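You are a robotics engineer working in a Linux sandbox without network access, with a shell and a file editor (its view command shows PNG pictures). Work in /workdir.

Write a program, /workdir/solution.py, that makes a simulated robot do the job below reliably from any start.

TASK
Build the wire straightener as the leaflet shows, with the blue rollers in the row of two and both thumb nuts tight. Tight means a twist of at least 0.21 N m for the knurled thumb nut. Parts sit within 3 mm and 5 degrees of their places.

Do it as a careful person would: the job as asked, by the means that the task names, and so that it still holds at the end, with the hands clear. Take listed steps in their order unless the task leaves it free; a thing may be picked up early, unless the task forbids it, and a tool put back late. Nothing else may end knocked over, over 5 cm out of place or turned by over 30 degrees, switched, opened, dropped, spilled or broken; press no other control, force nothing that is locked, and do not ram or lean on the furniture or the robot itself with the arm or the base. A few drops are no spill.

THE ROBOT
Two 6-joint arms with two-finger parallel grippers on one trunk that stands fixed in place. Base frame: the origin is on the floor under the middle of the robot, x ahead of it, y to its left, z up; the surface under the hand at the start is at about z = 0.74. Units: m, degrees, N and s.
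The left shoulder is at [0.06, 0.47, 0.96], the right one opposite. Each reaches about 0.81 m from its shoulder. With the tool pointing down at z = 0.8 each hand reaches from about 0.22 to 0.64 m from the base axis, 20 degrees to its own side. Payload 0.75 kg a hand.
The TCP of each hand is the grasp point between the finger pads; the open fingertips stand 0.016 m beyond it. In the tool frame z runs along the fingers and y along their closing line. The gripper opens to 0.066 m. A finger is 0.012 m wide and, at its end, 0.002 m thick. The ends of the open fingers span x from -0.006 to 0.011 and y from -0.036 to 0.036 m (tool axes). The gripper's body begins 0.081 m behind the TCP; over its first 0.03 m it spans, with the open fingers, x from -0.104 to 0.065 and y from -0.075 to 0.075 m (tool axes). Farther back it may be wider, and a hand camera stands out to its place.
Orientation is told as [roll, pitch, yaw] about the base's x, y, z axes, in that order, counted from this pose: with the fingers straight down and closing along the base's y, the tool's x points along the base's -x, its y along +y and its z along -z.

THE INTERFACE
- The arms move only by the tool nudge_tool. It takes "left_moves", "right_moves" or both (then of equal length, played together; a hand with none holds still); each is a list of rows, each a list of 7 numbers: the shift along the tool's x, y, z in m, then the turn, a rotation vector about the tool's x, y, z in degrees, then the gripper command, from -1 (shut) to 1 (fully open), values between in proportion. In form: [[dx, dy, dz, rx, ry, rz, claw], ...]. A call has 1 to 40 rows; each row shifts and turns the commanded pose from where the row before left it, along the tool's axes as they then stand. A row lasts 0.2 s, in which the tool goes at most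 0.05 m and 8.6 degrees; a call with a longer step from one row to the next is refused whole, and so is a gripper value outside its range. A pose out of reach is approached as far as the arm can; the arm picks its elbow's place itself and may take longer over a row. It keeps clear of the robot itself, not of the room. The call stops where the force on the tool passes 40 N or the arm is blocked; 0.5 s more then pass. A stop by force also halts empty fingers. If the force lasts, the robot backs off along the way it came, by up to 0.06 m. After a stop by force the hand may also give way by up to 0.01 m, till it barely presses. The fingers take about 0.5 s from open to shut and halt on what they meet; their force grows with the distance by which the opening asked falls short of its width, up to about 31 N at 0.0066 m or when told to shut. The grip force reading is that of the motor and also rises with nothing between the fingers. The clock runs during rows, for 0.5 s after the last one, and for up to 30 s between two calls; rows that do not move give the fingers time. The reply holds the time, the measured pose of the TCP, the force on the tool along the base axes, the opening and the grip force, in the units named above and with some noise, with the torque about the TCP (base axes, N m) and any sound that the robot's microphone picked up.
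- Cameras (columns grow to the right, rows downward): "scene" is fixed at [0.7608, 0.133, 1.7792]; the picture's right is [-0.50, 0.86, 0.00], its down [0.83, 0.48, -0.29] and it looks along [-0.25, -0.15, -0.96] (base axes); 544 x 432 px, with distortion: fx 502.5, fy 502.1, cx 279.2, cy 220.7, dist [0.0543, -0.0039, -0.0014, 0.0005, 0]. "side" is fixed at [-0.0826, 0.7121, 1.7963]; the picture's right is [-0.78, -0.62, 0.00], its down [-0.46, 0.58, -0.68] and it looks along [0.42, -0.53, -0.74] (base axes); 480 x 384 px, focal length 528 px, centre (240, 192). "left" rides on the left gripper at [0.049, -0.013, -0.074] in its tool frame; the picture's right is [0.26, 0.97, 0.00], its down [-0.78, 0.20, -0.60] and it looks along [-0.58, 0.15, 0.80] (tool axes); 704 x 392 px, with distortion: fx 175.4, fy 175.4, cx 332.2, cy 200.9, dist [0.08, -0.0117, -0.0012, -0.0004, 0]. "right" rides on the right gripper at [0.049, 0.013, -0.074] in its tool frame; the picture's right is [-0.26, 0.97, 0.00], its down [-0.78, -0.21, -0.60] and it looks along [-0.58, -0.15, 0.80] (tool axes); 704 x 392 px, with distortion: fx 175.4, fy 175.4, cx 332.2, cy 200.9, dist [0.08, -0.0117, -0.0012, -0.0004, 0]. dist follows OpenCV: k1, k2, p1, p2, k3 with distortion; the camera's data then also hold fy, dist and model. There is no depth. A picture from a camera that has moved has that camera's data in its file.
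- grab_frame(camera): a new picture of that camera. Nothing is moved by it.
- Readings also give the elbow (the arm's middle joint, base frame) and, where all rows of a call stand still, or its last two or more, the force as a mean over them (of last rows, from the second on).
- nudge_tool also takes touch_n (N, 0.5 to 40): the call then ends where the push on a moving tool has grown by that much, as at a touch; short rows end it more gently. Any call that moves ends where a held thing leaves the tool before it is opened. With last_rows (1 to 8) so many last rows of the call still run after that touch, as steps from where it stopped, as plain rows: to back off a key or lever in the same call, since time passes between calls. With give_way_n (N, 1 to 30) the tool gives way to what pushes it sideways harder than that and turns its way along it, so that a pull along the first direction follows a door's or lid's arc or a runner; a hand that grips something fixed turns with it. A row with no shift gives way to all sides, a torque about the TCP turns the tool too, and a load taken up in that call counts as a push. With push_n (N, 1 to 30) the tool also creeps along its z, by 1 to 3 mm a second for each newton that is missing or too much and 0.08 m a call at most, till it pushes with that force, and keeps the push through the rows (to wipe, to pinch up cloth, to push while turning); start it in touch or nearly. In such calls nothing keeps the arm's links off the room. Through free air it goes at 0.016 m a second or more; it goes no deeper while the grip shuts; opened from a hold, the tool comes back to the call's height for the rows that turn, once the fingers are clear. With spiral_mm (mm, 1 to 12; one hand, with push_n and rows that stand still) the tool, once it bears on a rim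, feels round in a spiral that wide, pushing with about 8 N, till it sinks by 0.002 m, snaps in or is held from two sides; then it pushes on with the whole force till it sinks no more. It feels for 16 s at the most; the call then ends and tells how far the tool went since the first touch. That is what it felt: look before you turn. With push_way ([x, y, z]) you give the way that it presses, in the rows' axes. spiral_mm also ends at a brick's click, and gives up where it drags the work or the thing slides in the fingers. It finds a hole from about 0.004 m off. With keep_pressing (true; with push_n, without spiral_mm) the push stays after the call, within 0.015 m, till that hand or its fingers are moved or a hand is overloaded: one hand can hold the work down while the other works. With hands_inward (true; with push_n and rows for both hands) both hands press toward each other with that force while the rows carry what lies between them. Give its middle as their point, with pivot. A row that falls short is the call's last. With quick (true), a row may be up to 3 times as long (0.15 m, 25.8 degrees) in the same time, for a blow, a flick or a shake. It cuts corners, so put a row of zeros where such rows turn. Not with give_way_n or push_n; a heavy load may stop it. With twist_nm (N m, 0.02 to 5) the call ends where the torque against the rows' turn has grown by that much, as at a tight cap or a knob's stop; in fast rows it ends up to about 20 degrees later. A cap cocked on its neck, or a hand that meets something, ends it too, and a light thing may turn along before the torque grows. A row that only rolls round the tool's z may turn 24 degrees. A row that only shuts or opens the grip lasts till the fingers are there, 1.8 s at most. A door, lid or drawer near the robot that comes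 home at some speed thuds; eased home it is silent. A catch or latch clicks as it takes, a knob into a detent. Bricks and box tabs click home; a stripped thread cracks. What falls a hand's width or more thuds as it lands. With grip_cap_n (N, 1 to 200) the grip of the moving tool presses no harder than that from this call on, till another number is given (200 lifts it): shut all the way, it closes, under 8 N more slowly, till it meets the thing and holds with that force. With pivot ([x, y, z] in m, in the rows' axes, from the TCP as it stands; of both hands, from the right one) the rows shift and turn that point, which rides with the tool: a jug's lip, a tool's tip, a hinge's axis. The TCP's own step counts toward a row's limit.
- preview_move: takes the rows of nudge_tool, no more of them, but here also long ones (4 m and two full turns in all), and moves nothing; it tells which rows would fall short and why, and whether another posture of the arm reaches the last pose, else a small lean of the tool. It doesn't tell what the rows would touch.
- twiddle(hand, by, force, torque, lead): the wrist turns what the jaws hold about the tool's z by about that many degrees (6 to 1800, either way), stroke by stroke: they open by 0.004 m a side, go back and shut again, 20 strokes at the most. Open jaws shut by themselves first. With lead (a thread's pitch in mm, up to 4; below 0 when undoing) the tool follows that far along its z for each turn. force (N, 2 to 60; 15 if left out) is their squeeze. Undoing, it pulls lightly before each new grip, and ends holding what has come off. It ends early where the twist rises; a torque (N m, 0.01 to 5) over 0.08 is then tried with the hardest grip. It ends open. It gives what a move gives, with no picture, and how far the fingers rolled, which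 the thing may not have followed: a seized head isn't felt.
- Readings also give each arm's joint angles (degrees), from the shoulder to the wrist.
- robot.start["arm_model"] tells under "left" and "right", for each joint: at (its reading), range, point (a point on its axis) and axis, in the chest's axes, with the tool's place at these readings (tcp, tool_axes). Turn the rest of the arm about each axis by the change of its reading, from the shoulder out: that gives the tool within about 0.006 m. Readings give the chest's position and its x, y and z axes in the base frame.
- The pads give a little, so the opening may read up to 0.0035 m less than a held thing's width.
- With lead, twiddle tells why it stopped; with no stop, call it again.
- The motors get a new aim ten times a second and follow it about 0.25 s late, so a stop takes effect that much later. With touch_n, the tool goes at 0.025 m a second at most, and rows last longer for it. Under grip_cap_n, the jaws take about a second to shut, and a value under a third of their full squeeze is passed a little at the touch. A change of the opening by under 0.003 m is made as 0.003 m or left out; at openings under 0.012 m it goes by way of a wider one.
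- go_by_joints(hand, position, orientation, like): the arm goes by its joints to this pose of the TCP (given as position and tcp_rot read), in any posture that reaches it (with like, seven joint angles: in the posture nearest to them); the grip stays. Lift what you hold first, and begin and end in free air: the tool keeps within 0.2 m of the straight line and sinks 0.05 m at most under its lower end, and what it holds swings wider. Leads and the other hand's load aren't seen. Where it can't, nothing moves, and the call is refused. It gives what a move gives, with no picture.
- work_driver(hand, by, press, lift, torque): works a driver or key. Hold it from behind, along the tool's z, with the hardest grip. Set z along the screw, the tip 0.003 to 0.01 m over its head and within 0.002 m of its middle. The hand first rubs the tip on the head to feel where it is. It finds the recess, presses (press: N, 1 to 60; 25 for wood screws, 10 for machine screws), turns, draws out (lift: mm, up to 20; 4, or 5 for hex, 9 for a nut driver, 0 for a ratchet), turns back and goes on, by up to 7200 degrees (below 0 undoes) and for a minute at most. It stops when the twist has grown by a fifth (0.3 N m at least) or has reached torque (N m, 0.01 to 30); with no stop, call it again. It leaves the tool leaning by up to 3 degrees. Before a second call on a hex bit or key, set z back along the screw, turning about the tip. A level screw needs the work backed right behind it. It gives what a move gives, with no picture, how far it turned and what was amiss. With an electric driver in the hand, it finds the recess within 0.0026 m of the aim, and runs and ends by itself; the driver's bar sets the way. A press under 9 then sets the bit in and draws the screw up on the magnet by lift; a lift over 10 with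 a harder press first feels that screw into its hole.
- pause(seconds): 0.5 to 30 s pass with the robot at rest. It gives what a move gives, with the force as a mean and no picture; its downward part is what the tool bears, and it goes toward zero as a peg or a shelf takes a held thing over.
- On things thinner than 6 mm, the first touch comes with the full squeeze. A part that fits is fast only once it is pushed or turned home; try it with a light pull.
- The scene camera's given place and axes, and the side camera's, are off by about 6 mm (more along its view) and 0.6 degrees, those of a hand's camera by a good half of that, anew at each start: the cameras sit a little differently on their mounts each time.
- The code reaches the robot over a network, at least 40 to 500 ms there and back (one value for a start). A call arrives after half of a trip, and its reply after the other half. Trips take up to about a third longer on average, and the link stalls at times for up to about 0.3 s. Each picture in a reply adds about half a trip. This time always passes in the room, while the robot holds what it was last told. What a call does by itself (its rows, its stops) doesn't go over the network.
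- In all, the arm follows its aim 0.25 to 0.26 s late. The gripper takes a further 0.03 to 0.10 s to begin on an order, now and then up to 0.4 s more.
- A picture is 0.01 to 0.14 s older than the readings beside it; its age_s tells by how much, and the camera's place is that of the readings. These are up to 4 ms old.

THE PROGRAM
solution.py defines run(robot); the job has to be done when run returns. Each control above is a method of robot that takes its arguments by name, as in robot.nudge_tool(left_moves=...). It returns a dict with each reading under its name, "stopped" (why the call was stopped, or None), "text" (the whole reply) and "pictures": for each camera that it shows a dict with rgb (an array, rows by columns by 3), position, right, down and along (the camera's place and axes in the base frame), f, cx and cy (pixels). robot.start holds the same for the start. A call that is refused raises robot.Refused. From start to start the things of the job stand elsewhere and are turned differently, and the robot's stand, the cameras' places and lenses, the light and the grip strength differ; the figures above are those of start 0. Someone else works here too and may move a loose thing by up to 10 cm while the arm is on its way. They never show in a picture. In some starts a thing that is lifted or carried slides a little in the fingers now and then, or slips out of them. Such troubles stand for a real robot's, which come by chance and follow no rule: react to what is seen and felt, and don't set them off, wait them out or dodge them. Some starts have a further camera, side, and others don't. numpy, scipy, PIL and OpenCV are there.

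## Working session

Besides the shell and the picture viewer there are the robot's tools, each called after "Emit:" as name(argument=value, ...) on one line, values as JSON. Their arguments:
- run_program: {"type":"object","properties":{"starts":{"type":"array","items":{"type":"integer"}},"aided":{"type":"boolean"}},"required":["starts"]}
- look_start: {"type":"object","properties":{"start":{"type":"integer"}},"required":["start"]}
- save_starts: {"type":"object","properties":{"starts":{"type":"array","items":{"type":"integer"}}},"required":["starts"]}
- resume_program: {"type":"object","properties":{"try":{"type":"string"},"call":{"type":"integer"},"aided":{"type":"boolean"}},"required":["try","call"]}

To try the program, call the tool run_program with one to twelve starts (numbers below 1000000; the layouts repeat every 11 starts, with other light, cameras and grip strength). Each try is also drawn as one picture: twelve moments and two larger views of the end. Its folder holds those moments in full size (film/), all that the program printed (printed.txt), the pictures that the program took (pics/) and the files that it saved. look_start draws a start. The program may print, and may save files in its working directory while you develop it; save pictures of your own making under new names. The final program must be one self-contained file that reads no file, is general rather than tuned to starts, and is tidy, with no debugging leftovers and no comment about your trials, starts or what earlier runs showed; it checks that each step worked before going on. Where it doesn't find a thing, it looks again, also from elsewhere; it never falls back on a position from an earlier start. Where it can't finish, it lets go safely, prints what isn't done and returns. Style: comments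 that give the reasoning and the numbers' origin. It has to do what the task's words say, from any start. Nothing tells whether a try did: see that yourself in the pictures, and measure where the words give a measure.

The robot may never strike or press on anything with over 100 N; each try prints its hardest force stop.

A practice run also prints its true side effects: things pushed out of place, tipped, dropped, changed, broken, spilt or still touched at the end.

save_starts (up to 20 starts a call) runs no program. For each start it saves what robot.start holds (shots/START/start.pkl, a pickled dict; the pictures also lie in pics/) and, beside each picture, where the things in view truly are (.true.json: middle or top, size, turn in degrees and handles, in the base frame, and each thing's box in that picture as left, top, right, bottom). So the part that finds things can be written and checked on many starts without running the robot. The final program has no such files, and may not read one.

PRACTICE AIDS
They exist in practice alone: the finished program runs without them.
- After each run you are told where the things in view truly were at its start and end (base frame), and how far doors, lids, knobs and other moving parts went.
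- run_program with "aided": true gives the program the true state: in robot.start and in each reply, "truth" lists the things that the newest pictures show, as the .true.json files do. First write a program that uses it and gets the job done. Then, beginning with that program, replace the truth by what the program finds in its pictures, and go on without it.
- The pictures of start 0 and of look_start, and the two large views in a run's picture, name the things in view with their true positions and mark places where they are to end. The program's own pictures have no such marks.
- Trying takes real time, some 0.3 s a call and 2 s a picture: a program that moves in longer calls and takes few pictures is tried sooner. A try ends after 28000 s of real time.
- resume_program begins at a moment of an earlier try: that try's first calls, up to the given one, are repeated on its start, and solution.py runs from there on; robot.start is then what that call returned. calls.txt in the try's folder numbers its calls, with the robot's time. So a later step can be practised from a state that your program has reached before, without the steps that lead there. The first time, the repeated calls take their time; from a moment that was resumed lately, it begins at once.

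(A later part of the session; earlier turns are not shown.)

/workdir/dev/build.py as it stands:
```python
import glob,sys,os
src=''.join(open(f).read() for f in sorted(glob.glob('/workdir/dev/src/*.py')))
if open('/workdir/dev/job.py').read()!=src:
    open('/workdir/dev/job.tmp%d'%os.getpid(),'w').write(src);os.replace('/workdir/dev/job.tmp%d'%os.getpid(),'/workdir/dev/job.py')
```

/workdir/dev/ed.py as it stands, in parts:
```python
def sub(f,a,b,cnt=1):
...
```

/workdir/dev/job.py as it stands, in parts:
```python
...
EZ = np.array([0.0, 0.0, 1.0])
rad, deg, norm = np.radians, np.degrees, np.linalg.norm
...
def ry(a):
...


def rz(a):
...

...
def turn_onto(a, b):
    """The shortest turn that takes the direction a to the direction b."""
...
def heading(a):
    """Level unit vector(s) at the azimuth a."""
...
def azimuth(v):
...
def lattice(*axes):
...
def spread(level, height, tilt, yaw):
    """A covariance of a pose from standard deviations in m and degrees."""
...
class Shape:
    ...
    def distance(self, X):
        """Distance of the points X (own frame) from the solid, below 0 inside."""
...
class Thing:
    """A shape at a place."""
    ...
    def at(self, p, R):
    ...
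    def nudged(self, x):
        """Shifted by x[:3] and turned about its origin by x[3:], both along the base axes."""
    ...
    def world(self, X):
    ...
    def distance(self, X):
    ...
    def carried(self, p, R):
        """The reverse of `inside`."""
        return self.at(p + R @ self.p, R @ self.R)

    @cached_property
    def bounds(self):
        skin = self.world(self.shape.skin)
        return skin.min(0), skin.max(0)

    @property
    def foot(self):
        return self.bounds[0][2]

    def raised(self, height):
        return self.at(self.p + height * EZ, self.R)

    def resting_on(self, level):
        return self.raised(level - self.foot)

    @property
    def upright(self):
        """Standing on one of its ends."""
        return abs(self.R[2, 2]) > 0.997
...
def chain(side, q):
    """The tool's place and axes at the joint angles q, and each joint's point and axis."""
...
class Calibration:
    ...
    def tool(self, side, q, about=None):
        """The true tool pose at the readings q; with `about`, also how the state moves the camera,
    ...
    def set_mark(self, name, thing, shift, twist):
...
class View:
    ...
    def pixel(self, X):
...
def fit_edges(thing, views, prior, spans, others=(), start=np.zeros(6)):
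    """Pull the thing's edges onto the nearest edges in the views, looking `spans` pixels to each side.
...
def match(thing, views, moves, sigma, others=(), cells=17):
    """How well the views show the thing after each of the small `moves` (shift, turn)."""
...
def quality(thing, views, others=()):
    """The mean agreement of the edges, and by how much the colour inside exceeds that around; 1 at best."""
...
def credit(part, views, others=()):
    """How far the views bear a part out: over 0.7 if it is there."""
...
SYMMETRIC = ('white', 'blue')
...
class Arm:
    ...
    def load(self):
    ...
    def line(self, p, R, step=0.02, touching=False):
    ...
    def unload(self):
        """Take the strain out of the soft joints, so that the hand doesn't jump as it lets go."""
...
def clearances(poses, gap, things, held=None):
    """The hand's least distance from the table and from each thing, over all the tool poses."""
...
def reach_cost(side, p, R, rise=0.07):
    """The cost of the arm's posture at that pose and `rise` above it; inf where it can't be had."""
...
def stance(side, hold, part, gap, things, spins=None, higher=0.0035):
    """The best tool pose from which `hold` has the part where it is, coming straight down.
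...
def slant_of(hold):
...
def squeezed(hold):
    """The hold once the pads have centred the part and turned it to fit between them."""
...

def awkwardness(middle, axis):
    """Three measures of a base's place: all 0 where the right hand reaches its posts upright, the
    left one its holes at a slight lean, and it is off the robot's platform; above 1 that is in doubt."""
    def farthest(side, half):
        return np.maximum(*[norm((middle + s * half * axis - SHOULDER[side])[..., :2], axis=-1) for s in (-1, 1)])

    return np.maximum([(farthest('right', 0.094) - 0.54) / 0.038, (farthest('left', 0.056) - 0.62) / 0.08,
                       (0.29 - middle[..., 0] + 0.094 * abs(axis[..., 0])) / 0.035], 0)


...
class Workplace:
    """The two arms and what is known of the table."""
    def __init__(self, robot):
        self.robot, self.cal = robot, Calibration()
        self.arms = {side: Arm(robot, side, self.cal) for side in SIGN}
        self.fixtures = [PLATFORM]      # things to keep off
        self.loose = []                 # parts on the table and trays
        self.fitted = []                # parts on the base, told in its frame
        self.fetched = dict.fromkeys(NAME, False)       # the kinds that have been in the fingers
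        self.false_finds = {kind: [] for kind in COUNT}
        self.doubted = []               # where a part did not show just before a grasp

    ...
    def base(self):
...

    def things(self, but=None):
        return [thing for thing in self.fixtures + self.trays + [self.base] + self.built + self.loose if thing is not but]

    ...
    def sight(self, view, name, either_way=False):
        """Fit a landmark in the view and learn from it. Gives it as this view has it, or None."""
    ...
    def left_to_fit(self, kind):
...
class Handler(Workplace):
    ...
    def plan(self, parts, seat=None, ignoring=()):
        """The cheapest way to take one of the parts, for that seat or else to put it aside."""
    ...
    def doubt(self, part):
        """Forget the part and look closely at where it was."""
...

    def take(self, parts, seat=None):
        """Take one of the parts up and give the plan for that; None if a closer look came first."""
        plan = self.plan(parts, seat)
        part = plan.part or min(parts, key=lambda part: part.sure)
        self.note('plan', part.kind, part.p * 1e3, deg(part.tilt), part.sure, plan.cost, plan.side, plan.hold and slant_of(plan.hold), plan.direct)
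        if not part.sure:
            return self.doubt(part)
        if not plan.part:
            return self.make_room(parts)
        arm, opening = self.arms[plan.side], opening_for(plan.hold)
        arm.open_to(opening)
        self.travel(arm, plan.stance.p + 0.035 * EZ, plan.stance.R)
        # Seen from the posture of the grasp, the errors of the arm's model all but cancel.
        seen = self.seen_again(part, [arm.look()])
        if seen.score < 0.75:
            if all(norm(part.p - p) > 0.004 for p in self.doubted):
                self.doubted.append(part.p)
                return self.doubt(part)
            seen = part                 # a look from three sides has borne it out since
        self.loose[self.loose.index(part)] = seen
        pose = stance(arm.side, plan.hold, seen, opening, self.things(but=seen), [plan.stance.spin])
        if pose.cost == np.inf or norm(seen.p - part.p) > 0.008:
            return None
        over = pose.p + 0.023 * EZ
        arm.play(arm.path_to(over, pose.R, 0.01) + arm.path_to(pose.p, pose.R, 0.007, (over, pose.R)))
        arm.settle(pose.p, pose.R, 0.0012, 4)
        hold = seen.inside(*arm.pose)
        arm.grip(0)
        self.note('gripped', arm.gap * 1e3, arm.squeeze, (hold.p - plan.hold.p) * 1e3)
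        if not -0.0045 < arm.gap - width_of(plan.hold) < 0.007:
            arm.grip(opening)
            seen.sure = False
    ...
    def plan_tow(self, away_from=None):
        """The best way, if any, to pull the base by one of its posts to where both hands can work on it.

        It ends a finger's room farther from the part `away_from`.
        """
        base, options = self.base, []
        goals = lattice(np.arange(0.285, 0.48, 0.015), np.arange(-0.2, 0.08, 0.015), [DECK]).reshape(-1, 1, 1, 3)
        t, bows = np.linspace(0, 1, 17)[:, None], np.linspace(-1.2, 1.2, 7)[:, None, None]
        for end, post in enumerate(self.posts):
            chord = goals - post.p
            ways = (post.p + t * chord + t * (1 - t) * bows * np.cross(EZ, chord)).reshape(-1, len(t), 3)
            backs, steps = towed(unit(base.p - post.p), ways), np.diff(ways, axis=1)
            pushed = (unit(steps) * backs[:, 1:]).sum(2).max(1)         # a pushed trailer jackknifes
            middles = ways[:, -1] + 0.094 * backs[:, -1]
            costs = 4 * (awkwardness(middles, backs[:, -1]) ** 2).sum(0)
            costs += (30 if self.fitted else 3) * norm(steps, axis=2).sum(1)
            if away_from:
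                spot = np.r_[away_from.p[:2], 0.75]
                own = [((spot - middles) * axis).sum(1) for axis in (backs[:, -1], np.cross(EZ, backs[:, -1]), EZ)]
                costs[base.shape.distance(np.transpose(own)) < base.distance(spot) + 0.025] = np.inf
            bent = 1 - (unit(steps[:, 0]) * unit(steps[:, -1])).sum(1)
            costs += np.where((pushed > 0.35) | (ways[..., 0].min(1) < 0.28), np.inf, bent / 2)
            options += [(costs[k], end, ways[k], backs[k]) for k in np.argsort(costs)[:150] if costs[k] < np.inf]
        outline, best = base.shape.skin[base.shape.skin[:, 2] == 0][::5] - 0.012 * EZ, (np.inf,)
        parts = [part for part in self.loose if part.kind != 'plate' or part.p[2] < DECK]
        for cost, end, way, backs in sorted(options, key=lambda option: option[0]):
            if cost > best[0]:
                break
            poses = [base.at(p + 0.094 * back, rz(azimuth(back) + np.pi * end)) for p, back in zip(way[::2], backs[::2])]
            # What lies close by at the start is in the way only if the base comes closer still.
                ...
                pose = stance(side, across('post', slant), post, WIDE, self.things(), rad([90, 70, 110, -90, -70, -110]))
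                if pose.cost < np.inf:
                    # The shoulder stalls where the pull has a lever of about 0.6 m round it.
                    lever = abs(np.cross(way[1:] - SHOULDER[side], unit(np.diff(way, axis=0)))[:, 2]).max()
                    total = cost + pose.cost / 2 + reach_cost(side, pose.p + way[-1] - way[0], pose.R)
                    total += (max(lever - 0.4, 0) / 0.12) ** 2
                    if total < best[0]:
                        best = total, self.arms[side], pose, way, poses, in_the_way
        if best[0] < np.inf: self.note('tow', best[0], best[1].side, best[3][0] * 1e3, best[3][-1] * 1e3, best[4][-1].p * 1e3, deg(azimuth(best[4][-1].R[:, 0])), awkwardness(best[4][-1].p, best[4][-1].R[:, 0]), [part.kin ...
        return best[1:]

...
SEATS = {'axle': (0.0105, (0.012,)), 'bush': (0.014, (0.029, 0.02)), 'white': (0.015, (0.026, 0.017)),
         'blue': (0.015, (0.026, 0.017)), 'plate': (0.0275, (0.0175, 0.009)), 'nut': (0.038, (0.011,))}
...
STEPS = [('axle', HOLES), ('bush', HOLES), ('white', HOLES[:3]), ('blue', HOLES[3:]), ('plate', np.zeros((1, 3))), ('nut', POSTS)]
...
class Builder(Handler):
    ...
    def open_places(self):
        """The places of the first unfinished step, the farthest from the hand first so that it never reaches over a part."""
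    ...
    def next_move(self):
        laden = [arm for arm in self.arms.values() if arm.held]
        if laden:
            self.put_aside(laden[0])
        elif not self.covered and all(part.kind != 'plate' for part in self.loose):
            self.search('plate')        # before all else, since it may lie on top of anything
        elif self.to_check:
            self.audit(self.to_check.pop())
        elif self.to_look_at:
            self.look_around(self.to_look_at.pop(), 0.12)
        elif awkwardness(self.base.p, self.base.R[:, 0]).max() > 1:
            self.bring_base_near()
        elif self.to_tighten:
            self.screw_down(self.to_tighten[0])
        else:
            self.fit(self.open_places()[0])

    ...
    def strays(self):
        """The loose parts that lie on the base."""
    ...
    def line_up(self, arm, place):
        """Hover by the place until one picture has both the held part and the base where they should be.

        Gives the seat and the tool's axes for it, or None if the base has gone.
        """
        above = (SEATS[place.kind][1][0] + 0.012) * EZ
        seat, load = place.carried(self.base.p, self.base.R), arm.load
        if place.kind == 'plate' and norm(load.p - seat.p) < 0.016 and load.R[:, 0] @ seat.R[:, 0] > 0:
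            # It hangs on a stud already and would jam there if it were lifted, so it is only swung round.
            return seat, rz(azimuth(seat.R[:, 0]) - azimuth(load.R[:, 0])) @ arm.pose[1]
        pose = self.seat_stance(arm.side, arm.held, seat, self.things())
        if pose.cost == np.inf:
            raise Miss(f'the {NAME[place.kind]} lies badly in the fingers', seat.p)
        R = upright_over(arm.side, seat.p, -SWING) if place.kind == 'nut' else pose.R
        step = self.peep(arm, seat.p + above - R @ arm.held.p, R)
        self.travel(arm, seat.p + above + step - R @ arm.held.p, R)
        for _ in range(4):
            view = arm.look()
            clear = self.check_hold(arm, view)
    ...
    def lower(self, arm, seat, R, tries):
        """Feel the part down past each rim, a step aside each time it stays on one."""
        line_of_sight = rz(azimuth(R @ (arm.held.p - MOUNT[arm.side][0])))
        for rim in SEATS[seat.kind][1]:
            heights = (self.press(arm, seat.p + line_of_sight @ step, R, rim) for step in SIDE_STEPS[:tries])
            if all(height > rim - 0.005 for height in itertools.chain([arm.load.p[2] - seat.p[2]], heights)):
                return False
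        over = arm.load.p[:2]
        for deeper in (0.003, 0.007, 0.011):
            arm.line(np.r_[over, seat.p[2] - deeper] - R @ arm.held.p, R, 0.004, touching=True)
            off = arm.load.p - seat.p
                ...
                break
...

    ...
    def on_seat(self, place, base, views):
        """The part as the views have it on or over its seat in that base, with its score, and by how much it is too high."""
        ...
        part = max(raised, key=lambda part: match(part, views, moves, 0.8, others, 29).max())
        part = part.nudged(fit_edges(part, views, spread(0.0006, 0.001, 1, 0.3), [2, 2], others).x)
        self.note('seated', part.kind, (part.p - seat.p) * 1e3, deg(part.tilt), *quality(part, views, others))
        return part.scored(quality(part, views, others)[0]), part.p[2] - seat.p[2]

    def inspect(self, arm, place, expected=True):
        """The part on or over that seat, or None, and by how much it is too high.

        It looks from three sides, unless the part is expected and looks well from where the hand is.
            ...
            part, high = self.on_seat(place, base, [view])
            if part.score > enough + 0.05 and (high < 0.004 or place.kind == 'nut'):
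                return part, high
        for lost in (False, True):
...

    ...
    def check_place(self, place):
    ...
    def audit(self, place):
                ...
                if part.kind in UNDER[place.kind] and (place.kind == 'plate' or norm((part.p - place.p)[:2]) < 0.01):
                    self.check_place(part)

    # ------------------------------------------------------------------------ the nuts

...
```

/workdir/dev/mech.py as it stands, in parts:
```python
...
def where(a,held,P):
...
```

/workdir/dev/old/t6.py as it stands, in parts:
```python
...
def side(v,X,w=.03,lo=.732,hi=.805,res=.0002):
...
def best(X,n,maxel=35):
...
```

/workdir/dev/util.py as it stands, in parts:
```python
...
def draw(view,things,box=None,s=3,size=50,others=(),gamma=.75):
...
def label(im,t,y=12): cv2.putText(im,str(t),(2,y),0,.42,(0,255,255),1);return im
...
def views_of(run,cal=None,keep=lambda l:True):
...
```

View /workdir/v/u12.png

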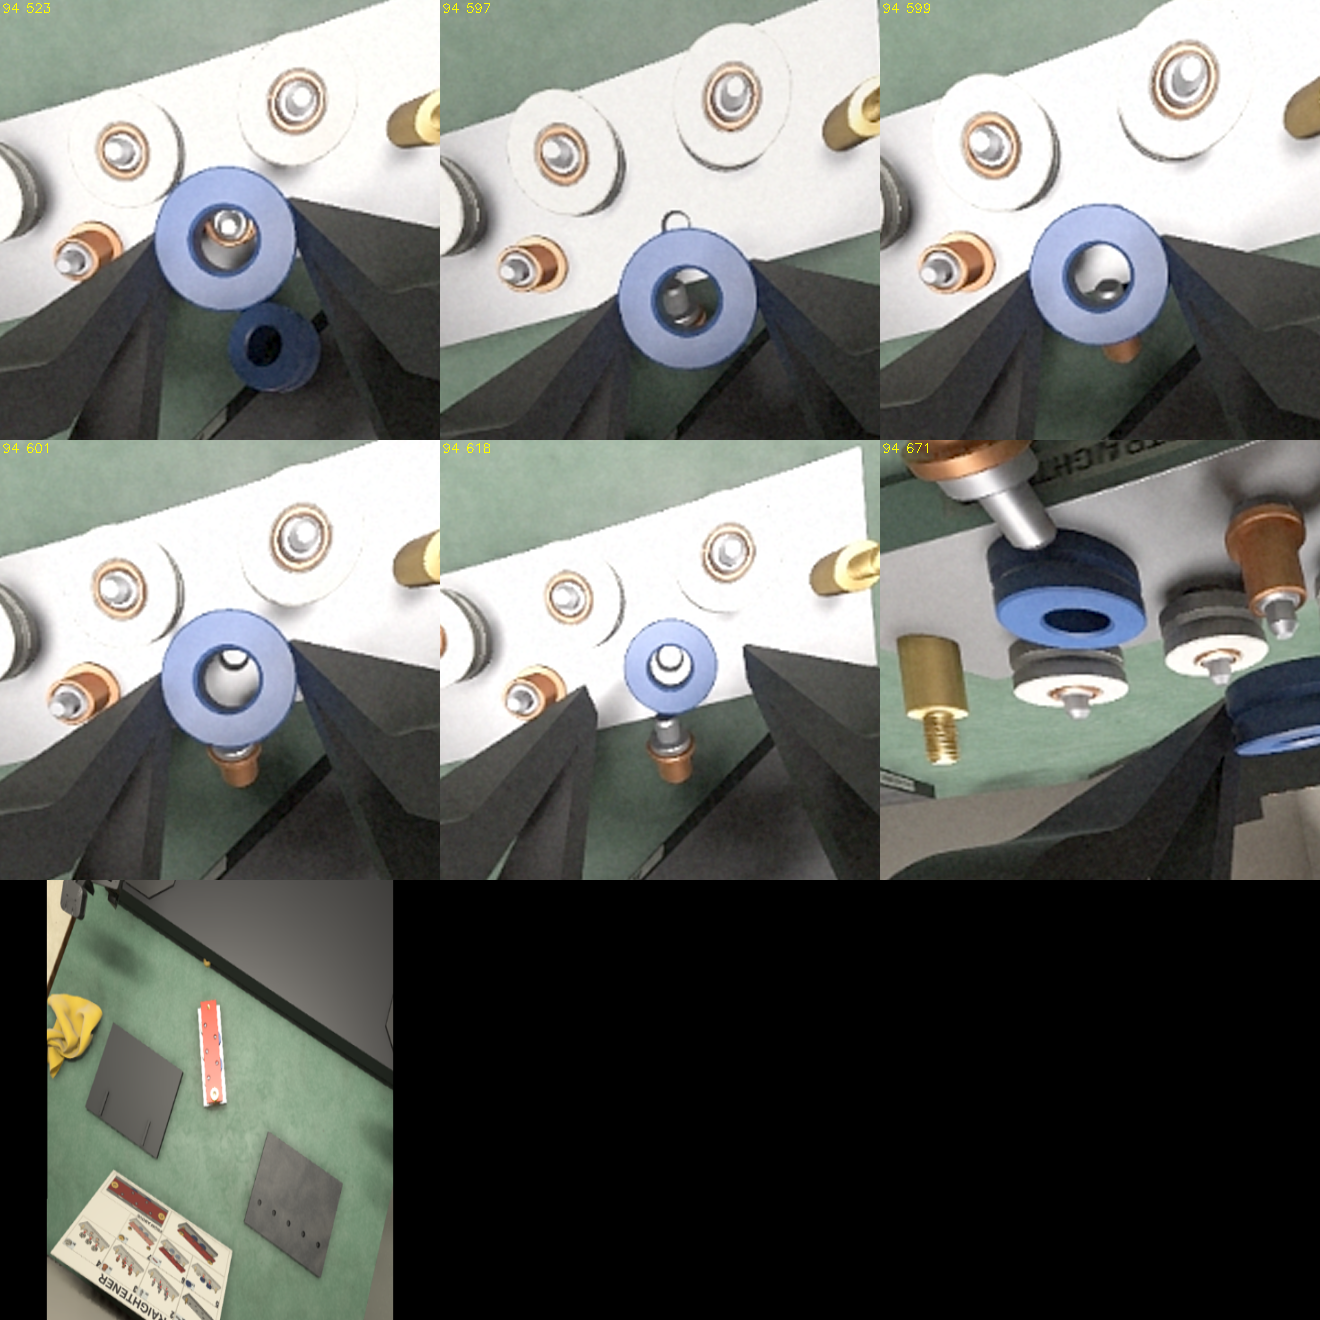

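```bash
cd /workdir/dev; cp -r src old/src_031; cat ed.py; cat > u13.py <<'EOF'
import glob,re,numpy as np
# how a "3 mm deeper than where it stood before" rule would have decided
n=0;low=[]
for f in sorted(glob.glob('/workdir/runs/0[23]*_start*/notes.txt')):
    if int(f.split('/')[3][:3])<24: continue
    seq=[];rim=None
    L=open(f).read().split('\n')
    for i,l in enumerate(L):
        m=re.match(r'(\d+) t\d+ peck (\S+) \[(.*?)\] \[(.*?)\]',l)
        if m:
            r=float(m[2]);h=float(m[4].split()[2])
            if r!=rim: seq=[];rim=r
            if seq and h>r-5 and h<max(seq)-3: print(f.split('/')[3],m[1],r,seq,h,'->',[x.split(' ',2)[2][:60] for x in L[i+1:i+2]])
            seq.append(h);n+=1
        elif ' down ' in l or 'hover' in l or 'MISS' in l: rim=None
        m=re.match(r'(\d+) t\d+ seated (\w+) \[(.*?)\] \S+ (\S+)',l)
        if m and float(m[3].split()[2])<-1.8 and float(m[4])>.5: low.append((f.split('/')[3],m[1],m[2],m[3],m[4]))
print(n)
for x in low: print(x)
EOF
python3 u13.py; cat > u14.py <<'EOF'
from util import *
Workplace.note=lambda s,*a:print('   ',*map(devjob.fmt,a))
ims=[]
for run,ns in (('031_start82',(549,551,553)),('031_start95',(501,503,505))):
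    cps=sorted(int(re.findall(r'cp(\d+)',f)[0]) for f in glob.glob(f'/workdir/runs/{run}/cp*.pkl')) if (re:=__import__('re')) else 0
    if not cps: print('no cp',run);continue
    cp=max(c for c in cps if c<=ns[0]);w=load(f'/workdir/runs/{run}/cp{cp}.pkl');w.robot=Off
    V=views_of(run,w.cal,keep=lambda l:l['n'] in ns)
    for v in V: w.sight(v,'base')
    V=[v.place(w.cal) for v in V]
    place=w.to_check[-1];base=w.base;seat=place.carried(base.p,base.R);others=[base]+w.built
    moves=np.pad(lattice(*[np.linspace(-.003,.003,3)]*3).reshape(-1,3),((0,0),(0,3)))
    G=[]
    t=time.time()
    for yaw in rad(np.arange(0,360,30)):
        for tilt in (15,28,40):
            g=Thing(place.kind,seat.p+.013*EZ+.004*heading(yaw),rz(yaw)@ry(rad(tilt)));s=match(g,V,moves,1.5,others);G.append((s.max(),g.nudged(moves[s.argmax()]),deg(yaw),tilt))
    for s,g,y,ti in sorted(G,key=lambda g:-g[0])[:3]:
        p=g.nudged(fit_edges(g,V,spread(.003,.003,8,8),[3,3,2,2],others).x)
        print(run,round(s,2),y,ti,(p.p-seat.p)*1e3,deg(p.tilt),deg(azimuth(p.R[:,2])),deg(azimuth(p.p-seat.p)),quality(p,V,others),credit(p,V,others))
    print(time.time()-t)
    ims+=[draw(v,[p]) for v in V]
cv2.imwrite('/workdir/v/u14.png',np.hstack(ims))
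EOF
python3 u14.py
```

```text
def sub(f,a,b,cnt=1):
    f='/workdir/dev/src/'+next(n for n in __import__('os').listdir('/workdir/dev/src') if n.startswith(f))
    s=open(f).read(); assert a in s,(f,a[:80]); open(f,'w').write(s.replace(a,b,cnt))
def cut(f,a,z,b):
    """replace from a up to (not including) z; z None = end of file"""
    f='/workdir/dev/src/'+next(n for n in __import__('os').listdir('/workdir/dev/src') if n.startswith(f))
    s=open(f).read(); i=s.index(a); j=len(s) if z is None else s.index(z,i+1); open(f,'w').write(s[:i]+b+s[j:])
024_start34 276 12.0 [12.5, 12.6, 12.5, 12.3, 12.0, 14.8] 11.6 -> ['peck 12.00 [ 1.7 -0.3 15.7] [ 2.9 -2.1 12.2]']
024_start34 291 12.0 [12.5, 12.6, 12.5, 12.3, 12.0, 14.8, 11.6, 12.2, 12.2] 11.4 -> ['peck 12.00 [ 0.6 -0.3 17.2] [ 2.6 -3.9 14.5]']
024_start34 301 12.0 [12.5, 12.6, 12.5, 12.3, 12.0, 14.8, 11.6, 12.2, 12.2, 11.4, 14.5] 11.3 -> ['peck 12.00 [ 1.9  1.2 15.1] [ 3.4 -1.9 11.2]']
024_start34 306 12.0 [12.5, 12.6, 12.5, 12.3, 12.0, 14.8, 11.6, 12.2, 12.2, 11.4, 14.5, 11.3] 11.2 -> ['peck 12.00 [-1.8 -0.8 15.7] [ 0.  -2.9 11.5]']
024_start34 311 12.0 [12.5, 12.6, 12.5, 12.3, 12.0, 14.8, 11.6, 12.2, 12.2, 11.4, 14.5, 11.3, 11.2] 11.5 -> ['peck 12.00 [ 0.2  0.8 13.3] [ 2.  -1.9 11. ]']
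024_start34 316 12.0 [12.5, 12.6, 12.5, 12.3, 12.0, 14.8, 11.6, 12.2, 12.2, 11.4, 14.5, 11.3, 11.2, 11.5] 11.0 -> ['peck 12.00 [ 1.4  0.3 15.5] [ 4.3 -3.8 14.3]']
024_start34 1366 17.0 [14.7, 14.6, 14.3, 14.1, 15.1, 14.2, 15.5, 14.0, 14.2, 15.7, 14.3, 15.6, 15.1, 14.1, 13.8] 12.6 -> ['hold 0.61 [ 0.6 -0.  -2.3] [ 0.1 -0.7 -0. ]']
026_start57 378 20.0 [22.3, 21.1, 22.5] 15.2 -> ['peck 20 [ 0.4  0.1 23.7] [ 0.7  0.8 13. ]']
026_start62 414 17.0 [14.3, 13.8, 16.5, 13.7] 13.3 -> ['peck 17.00 [-1.1 -0.9 19.8] [ 0.1  1.6 15.4]']
026_start64 360 20.0 [19.4, 16.5] 15.6 -> ['peck 20 [ 0.2  0.  21.9] [ 0.1 -2.  15.8]']
026_start64 364 20.0 [19.4, 16.5, 15.6] 15.8 -> ['peck 20 [-0.7  0.4 22.5] [ 1.2  0.  15.6]']
026_start64 369 20.0 [19.4, 16.5, 15.6, 15.8] 15.6 -> ['peck 20 [ 0.6 -2.1 21.7] [ 0.9 -3.  18.8]']
027_start69 494 20.0 [20.0] 16.9 -> ['peck 20 [ 0.2  0.4 23. ] [ 1.4 -0.7 12.6]']
027_start72 256 12.0 [14.2, 11.8] 7.4 -> ['peck 12.00 [-0.5 -0.5 15. ] [ 0.2 -3.6  5.9]']
027_start72 573 20.0 [21.6, 21.2, 21.1, 21.4, 19.9, 21.4, 21.3, 20.9, 21.5] 15.6 -> ['peck 20 [ 2.1  0.7 23.4] [ 4.5 -0.9 21.2]']
030_start88 365 20.0 [19.0] 15.2 -> ['peck 20 [ 0.3 -0.4 22.9] [ 0.7 -0.6 14.2]']
031_start94 595 17.0 [16.8, 17.1, 16.8, 16.8, 16.7, 16.2, 14.9] 13.6 -> ['hold 0.87 [-2.1 -0.4  4.3] [0.1 0.  0. ]']
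031_start96 263 20.0 [20.6, 21.2, 21.3, 20.3, 21.1, 19.9] 15.2 -> ['peck 20 [-0.4  0.  22.2] [ 3.  -2.5 19.4]']
2142
('030_start91', '261', 'axle', ' 0.3 -1.  -2. ', '0.57')
('031_start91', '200', 'axle', ' 0.4 -1.  -1.9', '0.56')
('031_start94', '618', 'blue', ' 1.6 -1.  -3.2', '0.86')
    sight base 149 185 0.33 [-0.1  0.1  0.1]
    sight base 132 173 0.55 [ 0.1 -0.2 -0. ]
    sight base 116 160 0.50 [-0.  -0.1  0.2]
031_start82 1.07 239.99999999999997 28 [-2.  -3.4 12.9] 30.25714748433931 -121.5469232027338 -120.02724485145679 (np.float64(0.7313042449932889), np.float64(0.17002034505191432)) 0.9872607307409401
031_start82 1.05 239.99999999999997 40 [-1.8 -3.3 13.3] 32.64632904609321 -122.90019387057173 -118.98193804909064 (np.float64(0.7395373144797937), np.float64(0.1767908778330988)) 0.9983753745477215
031_start82 1.04 270.0 15 [-3. -4. 12.] 20.66590782199073 -104.50621011899275 -127.13150704410647 (np.float64(0.6972947416453891), np.float64(0.1714325172202296)) 0.9413479012212753
0.3509962558746338
    sight base 105 140 0.57 [ 0.2  0.3 -0.2]
    sight base 120 136 0.57 [0.1 0.1 0.3]
    sight base 107 133 0.92 [ 0.2 -0.   0.5]
031_start95 0.92 239.99999999999997 28 [-1.6 -2.8 12.4] 33.32133562283414 -125.60217695946226 -119.68396526339511 (np.float64(0.6787337735449552), np.float64(0.12672299797826087)) 0.9162905942856896
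031_start95 0.85 239.99999999999997 15 [-2.6 -3.2 11.7] 23.80525041513744 -113.35579338897183 -129.12026501366597 (np.float64(0.6796504656458063), np.float64(0.1156509010564558)) 0.9175281286218386
031_start95 0.85 210.00000000000003 28 [-1.4 -2.8 12.3] 33.691319274649814 -127.80098607911232 -116.25678608152607 (np.float64(0.6681449165156511), np.float64(0.12750419845950936)) 0.9019956372961291
0.31346726417541504
```

```bash
cd /workdir/dev; cat > p32.py <<'EOF'
from ed import *
# towing from a post that already stands near the platform
sub('h',"""            costs += np.where((pushed > 0.35) | (ways[..., 0].min(1) < 0.28), np.inf, bent / 2)""",
"""            costs += np.where((pushed > 0.35) | (ways[..., 0].min(1) < min(0.28, post.p[0])), np.inf, bent / 2)""")
# a grasp at the edge of what is allowed
sub('g',"self.doubted = []               # where a part did not show just before a grasp",
        "self.balked = []                # where a grasp was given up after the last look before it")
sub('h',"""    def take(self, parts, seat=None):""",
'''    def balked_before(self, part):
        """Tells whether a grasp was given up at this spot already, and keeps the spot in mind."""
        self.balked.append(part.p)
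        return any(norm(part.p - p) < 0.004 for p in self.balked[:-1])

    def take(self, parts, seat=None):''')
sub('h',"""            if all(norm(part.p - p) > 0.004 for p in self.doubted):
                self.doubted.append(part.p)
                return self.doubt(part)
""","""            if not self.balked_before(part):
                return self.doubt(part)
""")
sub('h',"""        if pose.cost == np.inf or norm(seen.p - part.p) > 0.008:
            return None
""","""        if pose.cost == np.inf and self.balked_before(part):
            # Then the shift is the arm's own error, which holds for the part's neighbours too.
            pose = plan.stance._replace(p=plan.stance.p + np.maximum(seen.p - part.p, [-1, -1, 0]))
        if pose.cost == np.inf or norm(seen.p - part.p) > 0.008:
            return None
""")
# a roller half on its pin
sub('h',"""        if place.kind == 'plate' and norm(load.p - seat.p) < 0.016 and load.R[:, 0] @ seat.R[:, 0] > 0:
            # It hangs on a stud already and would jam there if it were lifted, so it is only swung round.
            return seat, rz(azimuth(seat.R[:, 0]) - azimuth(load.R[:, 0])) @ arm.pose[1]
""","""        if norm(load.p - seat.p) < 0.016:
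            # It hangs on a stud or an axle already and would jam there if it were lifted, so it is only swung into line.
            if place.kind == 'plate' and load.R[:, 0] @ seat.R[:, 0] > 0:
                return seat, rz(azimuth(seat.R[:, 0]) - azimuth(load.R[:, 0])) @ arm.pose[1]
            if place.kind in SYMMETRIC:
                return seat, turn_onto(load.R[:, 2], EZ) @ arm.pose[1]
""")
sub('h',"""            if all(height > rim - 0.005 for height in itertools.chain([arm.load.p[2] - seat.p[2]], heights)):
                return False
""","""            if all(height > rim - 0.005 for height in itertools.chain([arm.load.p[2] - seat.p[2]], heights)):
                arm.unload()            # lifted under a sideways strain, it could take the axle along
                return False
""")
sub('h',"""        part = part.nudged(fit_edges(part, views, spread(0.0006, 0.001, 1, 0.3), [2, 2], others).x)
""","""        part = part.nudged(fit_edges(part, views, spread(0.0006, 0.001, 1, 0.3), [2, 2], others).x)
        if place.kind in SYMMETRIC and len(views) > 1 and quality(part, views, others)[0] < 0.5:
            # A roller that falls on its axle may hang there cocked: by 30 degrees, 13 mm high and 4 mm to its low side.
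            cocked = [seat.at(seat.p + 0.013 * EZ + 0.004 * heading(way), rz(way) @ ry(rad(30))) for way in rad(range(0, 360, 30))]
            part = max(cocked, key=lambda part: match(part, views, 2 * moves, 1.5, others).max())
            part = part.nudged(fit_edges(part, views, spread(0.002, 0.002, 6, 6), [3, 3, 2, 2], others).x)
""")
sub('h',"(high < 0.004 or place.kind == 'nut'):\n                return part, high","(-0.0025 < high < 0.004 or place.kind == 'nut'):\n                return part, high")
sub('h',"""                    self.check_place(part)

""","""                    if not self.check_place(part) and part.kind == 'bush':
                        self.to_check.append(part)

""")
EOF
python3 p32.py; grep -n doubted src/*.py devjob.py; cat > u15.py <<'EOF'
from util import *
import re
Workplace.note=lambda s,*a:print('   ',*map(devjob.fmt,a)) if a[0]!='sight' else 0
def cps(run): return sorted(int(re.findall(r'cp(\d+)',f)[0]) for f in glob.glob(f'/workdir/runs/{run}/cp*.pkl'))
for run,ns in (('031_start82',(549,551,553)),('031_start95',(501,503,505)),('031_start94',(752,754,756)),('031_start94',(627,629,631)),('031_start91',(481,483,485))):
    cp=max(c for c in cps(run) if c<=ns[0]);w=load(f'/workdir/runs/{run}/cp{cp}.pkl');w.robot=Off;w.balked=[]
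    V=views_of(run,w.cal,keep=lambda l:l['n'] in ns);print(run,cp,len(V))
    for v in V: w.sight(v,'base')
    V=[v.place(w.cal) for v in V]
    mid=np.mean([v.p+v.tool[1][:,2]*.15 for v in V],0)
    place=min((Thing(k,s+SEATS[k][0]*EZ) for k,sp in STEPS[2:4] for s in sp),key=lambda p:norm(w.base.world(p.p)-mid))
    part,high=w.on_seat(place,w.base,V)
    if part.score>.52 and high>.004:
        part.sure=True;w.loose.append(part);seat=place.carried(w.base.p,w.base.R)
        p=w.plan([part],seat);print(' plan',p.cost,p.side,p.direct,p.hold and slant_of(p.hold),[s.kind for s in w.strays()])
        load_=squeezed(p.hold).carried(p.stance.p,p.stance.R);R=turn_onto(load_.R[:,2],EZ)@p.stance.R
        print(' dist',norm(load_.p-seat.p)*1e3,'lean',deg(np.arccos(-p.stance.R[2,2])),deg(np.arccos(-R[2,2])),reach_cost(p.side,seat.p-R@p.hold.p,R),clearances([(seat.p-R@p.hold.p,R)],.036,[t for t in w.things() if t is not part]).min())
run='031_start81';w=load(f'/workdir/runs/{run}/cp{[c for c in cps(run) if c>=630][0]}.pkl');w.robot=Off
pl=[p for p in w.loose if p.kind=='plate'][0];print(w.base.p*1e3,deg(azimuth(w.base.R[:,0])),[p.p*1e3 for p in w.posts],pl.p*1e3,deg(azimuth(pl.R[:,0])))
t=time.time();tw=w.plan_tow(pl);print('t',time.time()-t)
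if tw:
    w.cal.set_mark('base',tw[3][-1],.001,.1)
    p=w.plan([pl],w.open_places()[0].carried(w.base.p,w.base.R));print(' after',p.cost,p.side,p.direct,w.base.distance(np.r_[pl.p[:2],.75])*1e3)
EOF
python3 u15.py
```

```text
031_start82 546 3
    seated white [-1.9 -3.4 13. ] 31 0.74 0.17
 plan 0.0985147360281399 right True -20.0 ['white']
 dist 13.55077853744077 lean 10.981792301182155 19.99999999993979 0.0005123548090814522 0.007062985548947666
031_start95 498 3
    seated white [-1.5 -2.8 12.5] 34 0.68 0.12
 plan 0.2263740688058719 right True -20.0 ['white']
 dist 12.880040384425056 lean 14.443932390090986 19.999999999940048 0.6348560146661978 0.007551759056557054
031_start94 721 3
    seated blue [ 0.5 -3.3 10.6] 24 0.36 0.27
031_start94 624 3
    seated blue [-0.  -2.2 11.7] 35 0.29 -0.06
031_start91 478 3
    seated white [0.1 0.1 0.4] 1.31 0.67 0.01
[276.5 -55.  758. ] -89.92191334137136 [array([276.4,  39. , 758. ]), array([ 276.6, -149. ,  758. ])] [342.7 -51.  745.2] -90.41018650484268
    tow 14.57 right [276.4  39.  758. ] [ 450. -110.  758.] [ 361.6 -142.1  758. ] -160 [0.  0.9 0.5] ['plate']
t 0.04805922508239746
 after 1.2415881175189327 right True 54.01334270124195
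```

```bash
cd /workdir/dev; cat > p33.py <<'EOF'
from ed import *
sub('f','''def awkwardness(middle, axis):
    """Three measures of a base's place: all 0 where the right hand reaches its posts upright, the
    left one its holes at a slight lean, and it is off the robot's platform; above 1 that is in doubt."""''',
'''def awkwardness(middle, axis, left_needed):
    """Three measures of a base's place: all 0 where the right hand reaches its posts upright, the left one
    (if needed) its holes at a slight lean, and it is off the robot's platform; above 1 that is in doubt."""''')
sub('f',"(farthest('left', 0.056) - 0.62) / 0.08,","(farthest('left', 0.056) - 0.62) / 0.08 * left_needed,")
sub('g','''    def things(self, but=None):''','''    @property
    def left_needed(self):
        """The axles and bushes lie on the left, all the later parts on the right."""
        return self.left_to_fit('bush') > 0

    def things(self, but=None):''')
sub('h',"np.arange(-0.2, 0.08, 0.015)","np.arange(-0.32, 0.08, 0.015)")
sub('h',"awkwardness(middles, backs[:, -1])","awkwardness(middles, backs[:, -1], self.left_needed)")
sub('h',"awkwardness(best[4][-1].p, best[4][-1].R[:, 0])","awkwardness(best[4][-1].p, best[4][-1].R[:, 0], self.left_needed)")
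sub('h',"awkwardness(self.base.p, self.base.R[:, 0])","awkwardness(self.base.p, self.base.R[:, 0], self.left_needed)")
EOF
python3 p33.py; grep -n 'awkwardness' src/*.py devjob.py | cut -c1-150; cat > u16.py <<'EOF'
from util import *
import re
Workplace.note=lambda s,*a:print('   ',*map(devjob.fmt,a)) if a[0]!='sight' else 0
def cps(run): return sorted(int(re.findall(r'cp(\d+)',f)[0]) for f in glob.glob(f'/workdir/runs/{run}/cp*.pkl'))
run='031_start81';w=load(f'/workdir/runs/{run}/cp{[c for c in cps(run) if c>=630][0]}.pkl');w.robot=Off
pl=[p for p in w.loose if p.kind=='plate'][0]
t=time.time();tw=w.plan_tow(pl);print('t',time.time()-t)
if tw:
    w.cal.set_mark('base',tw[3][-1],.001,.1)
    p=w.plan([pl],w.open_places()[0].carried(w.base.p,w.base.R));print(' after',p.cost,p.side,p.direct,w.base.distance(np.r_[pl.p[:2],.75])*1e3)
for run in sorted(glob.glob('/workdir/runs/027_start*')):
    run=os.path.basename(run);c=cps(run)
    if not c: continue
    w=load(f'/workdir/runs/{run}/cp{c[0]}.pkl');w.robot=Off;t=time.time();print(run,[l[:130] for l in open(f'/workdir/runs/{run}/notes.txt') if ' tow ' in l][:1]);w.plan_tow()
EOF
python3 u16.py
```

```text
src/f_room.py:193:def awkwardness(middle, axis, left_needed):
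src/h_build.py:213:            costs = 4 * (awkwardness(middles, backs[:, -1], self.left_needed) ** 2).sum(0)
src/h_build.py:248:        if best[0] < np.inf: self.note('tow', best[0], best[1].side, best[3][0] * 1e3, best[3][-1] * 1e3, best[4][-1].p * 1e3, deg(
src/h_build.py:349:        elif awkwardness(self.base.p, self.base.R[:, 0], self.left_needed).max() > 1:
    tow 5.27 right [ 276.6 -149.   758. ] [ 300. -305.  758.] [ 292.2 -211.3  758. ] -85 [0.  0.  0.2] []
t 0.04887032508850098
 after 1.2629236069295027 right True 53.99709461600618
027_start68 ["76 t118 tow 7.92 right [461.9  -4.2 758. ] [ 285. -170.  758.] [ 353.7 -105.8  758. ] 43 [0.6 0.6 0.1] ['blue']\n"]
    tow 7.92 right [461.9  -4.2 758. ] [ 285. -170.  758.] [ 353.7 -105.8  758. ] 43 [0.6 0.6 0.1] ['blue']
027_start69 ['76 t106 tow 3.80 right [465.8 -31.5 758. ] [ 285. -155.  758.] [ 372.6 -120.9  758. ] -159 [0.4 0.7 0.1] []\n']
    tow 3.80 right [465.8 -31.5 758. ] [ 285. -155.  758.] [ 372.6 -120.9  758. ] -159 [0.4 0.7 0.1] []
027_start70 ["76 t105 tow 11.10 left [394.4 104.9 758. ] [ 285. -125.  758.] [357.9 -65.7 758. ] -141 [1.4 0.1 0.1] ['white']\n"]
    tow 11.10 left [394.4 104.9 758. ] [ 285. -125.  758.] [357.9 -65.7 758. ] -141 [1.4 0.1 0.1] ['white']
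027_start71 ['76 t106 tow 3.04 right [ 471.6 -113.   758. ] [ 285. -170.  758.] [ 368.9 -127.7  758. ] 27 [0.3 0.7 0.1] []\n']
    tow 3.04 right [ 471.6 -113.   758. ] [ 285. -170.  758.] [ 368.9 -127.7  758. ] 27 [0.3 0.7 0.1] []
027_start72 ['76 t109 tow 4.31 right [511.1 -42.2 758. ] [ 285. -185.  758.] [ 342.7 -110.8  758. ] 52 [0.3 0.7 0.1] []\n']
    tow 4.31 right [511.1 -42.2 758. ] [ 285. -185.  758.] [ 342.7 -110.8  758. ] 52 [0.3 0.7 0.1] []
027_start73 ['76 t121 tow 3.55 right [ 546.8 -166.2  758. ] [ 285. -170.  758.] [ 364. -119.  758.] -147 [0.4 0.6 0.1] []\n']
    tow 3.55 right [ 546.8 -166.2  758. ] [ 285. -170.  758.] [ 364. -119.  758.] -147 [0.4 0.6 0.1] []
027_start74 ['77 t121 tow 5.49 right [510.9  14.8 758. ] [ 285. -170.  758.] [ 370.4 -130.8  758. ] -155 [0.2 0.8 0.1] []\n']
    tow 5.49 right [510.9  14.8 758. ] [ 285. -170.  758.] [ 370.4 -130.8  758. ] -155 [0.2 0.8 0.1] []
027_start75 ["76 t125 tow 4.89 right [461.5 -22.5 758. ] [ 285. -185.  758.] [ 341.7 -110.   758. ] 53 [0.3 0.7 0.1] ['blue']\n"]
    tow 4.89 right [461.5 -22.5 758. ] [ 285. -185.  758.] [ 341.7 -110.   758. ] 53 [0.3 0.7 0.1] ['blue']
027_start76 ['76 t124 tow 3.61 right [459.7  -6.1 758. ] [ 285. -170.  758.] [ 363.6 -118.5  758. ] 33 [0.4 0.6 0.1] []\n']
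    tow 3.61 right [459.7  -6.1 758. ] [ 285. -170.  758.] [ 363.6 -118.5  758. ] 33 [0.4 0.6 0.1] []
027_start77 ['76 t105 tow 3.75 right [ 536.9 -101.2  758. ] [ 285. -185.  758.] [ 345.2 -112.8  758. ] -130 [0.3 0.7 0.1] []\n']
    tow 3.75 right [ 536.9 -101.2  758. ] [ 285. -185.  758.] [ 345.2 -112.8  758. ] -130 [0.3 0.7 0.1] []
027_start78 ['76 t102 tow 3.32 right [473.1 -34.6 758. ] [ 285. -170.  758.] [ 366.  -122.3  758. ] 31 [0.3 0.7 0.1] []\n']
    tow 3.32 right [473.1 -34.6 758. ] [ 285. -170.  758.] [ 366.  -122.3  758. ] 31 [0.3 0.7 0.1] []
027_start79 ["76 t104 tow 7.72 right [457.9 -10.1 758. ] [ 285. -185.  758.] [ 351.5 -118.6  758. ] 45 [0.3 0.7 0.1] ['blue']\n"]
    tow 7.72 right [457.9 -10.1 758. ] [ 285. -185.  758.] [ 351.5 -118.6  758. ] 45 [0.3 0.7 0.1] ['blue']
```

```bash
cd /workdir/dev; cat > u17.py <<'EOF'
from util import *
import re
Workplace.note=lambda s,*a:print('   ',*map(devjob.fmt,a)) if a[0]!='sight' else 0
run='031_start94';w=load(f'/workdir/runs/{run}/cp516.pkl');w.robot=Off
V=views_of(run,None,keep=lambda l:380<=l['n']<=523)
p=np.array([.374,-.099,.772])
place=min((f for f in w.fitted if f.kind=='bush'),key=lambda f:norm(w.base.world(f.p)-p));seat=place.carried(w.base.p,w.base.R);print(seat.p)
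ims=[]
for v in V:
    u=v.pixel(seat.p).astype(int)
    if norm(v.p-seat.p)<.17 and 40<u[0]<660 and 30<u[1]<360:
        v.place(w.cal)
        if v.side=='right': 
            b=w.sight(v,'base')
        ax=[f for f in w.built if f.kind=='axle' and norm((f.p-seat.p)[:2])<.01]
        u=v.pixel(seat.p+.008*EZ).astype(int)
        ims.append(label(draw(v,[seat]+ax if v.side=='right' else [],box=(u[0]-40,u[1]-40,u[0]+40,u[1]+40),s=4,others=[seat]),f'{v.side} {v.n}'))
ims=ims[-15:]
while len(ims)%5: ims.append(np.zeros_like(ims[0]))
cv2.imwrite('/workdir/v/u17.png',np.vstack([np.hstack(ims[i:i+5]) for i in range(0,len(ims),5)]))
M=pickle.load(open(f'/workdir/runs/{run}/moves.pkl','rb'));print(type(M),len(M),M[0] if len(str(M[0]))<600 else str(M[0])[:600])
EOF
python3 u17.py; sed -n '524,560p' ../runs/031_start94/calls.txt | cut -c1-220
```

```text
[ 0.4 -0.1  0.8]
<class 'list'> 510 {'side': 'left', 'q': array([ 0. , -0.4,  2.2,  0. ,  1.3,  0. ]), 'ways': array([-1. , -1. ,  1. , -0.5, -1. , -1. ]), 'error': array([-0., -0.,  0.,  0., -0., -0.]), 'aim': array([-0. , -0.4,  2.2, -0. ,  1.3, -0. ]), 'x': array([ 0.,  0.,  0.,  0.,  0.,  0.,  0.,  0.,  0.,  0.,  0.,  0.,  0.,  0.,  0.,  0.,  0.,  0., -0., -0., -0., -0., -0., -0.]), 'origin': array([0.4, 0.2, 1. ])}
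524 935.7 s nudge_tool
525 937.0 s nudge_tool
526 939.3 s nudge_tool
527 940.7 s nudge_tool
528 942.0 s nudge_tool
529 944.3 s nudge_tool
530 945.8 s nudge_tool
531 947.0 s nudge_tool
532 949.3 s nudge_tool
533 950.8 s nudge_tool
534 952.0 s nudge_tool
535 953.3 s nudge_tool
536 954.6 s nudge_tool
537 956.9 s nudge_tool
538 958.4 s nudge_tool
539 959.6 s nudge_tool
540 961.9 s nudge_tool
541 963.4 s nudge_tool
542 964.6 s nudge_tool
543 965.9 s nudge_tool
544 967.3 s nudge_tool
545 969.6 s nudge_tool
546 971.0 s nudge_tool
547 972.3 s nudge_tool
548 973.6 s nudge_tool
549 974.8 s nudge_tool
550 977.1 s nudge_tool
551 978.6 s nudge_tool
552 979.9 s nudge_tool
553 981.1 s nudge_tool
554 982.4 s nudge_tool
555 984.7 s nudge_tool
556 985.9 s nudge_tool
557 987.2 s nudge_tool
558 988.6 s nudge_tool
559 989.9 s nudge_tool
560 992.1 s nudge_tool
```

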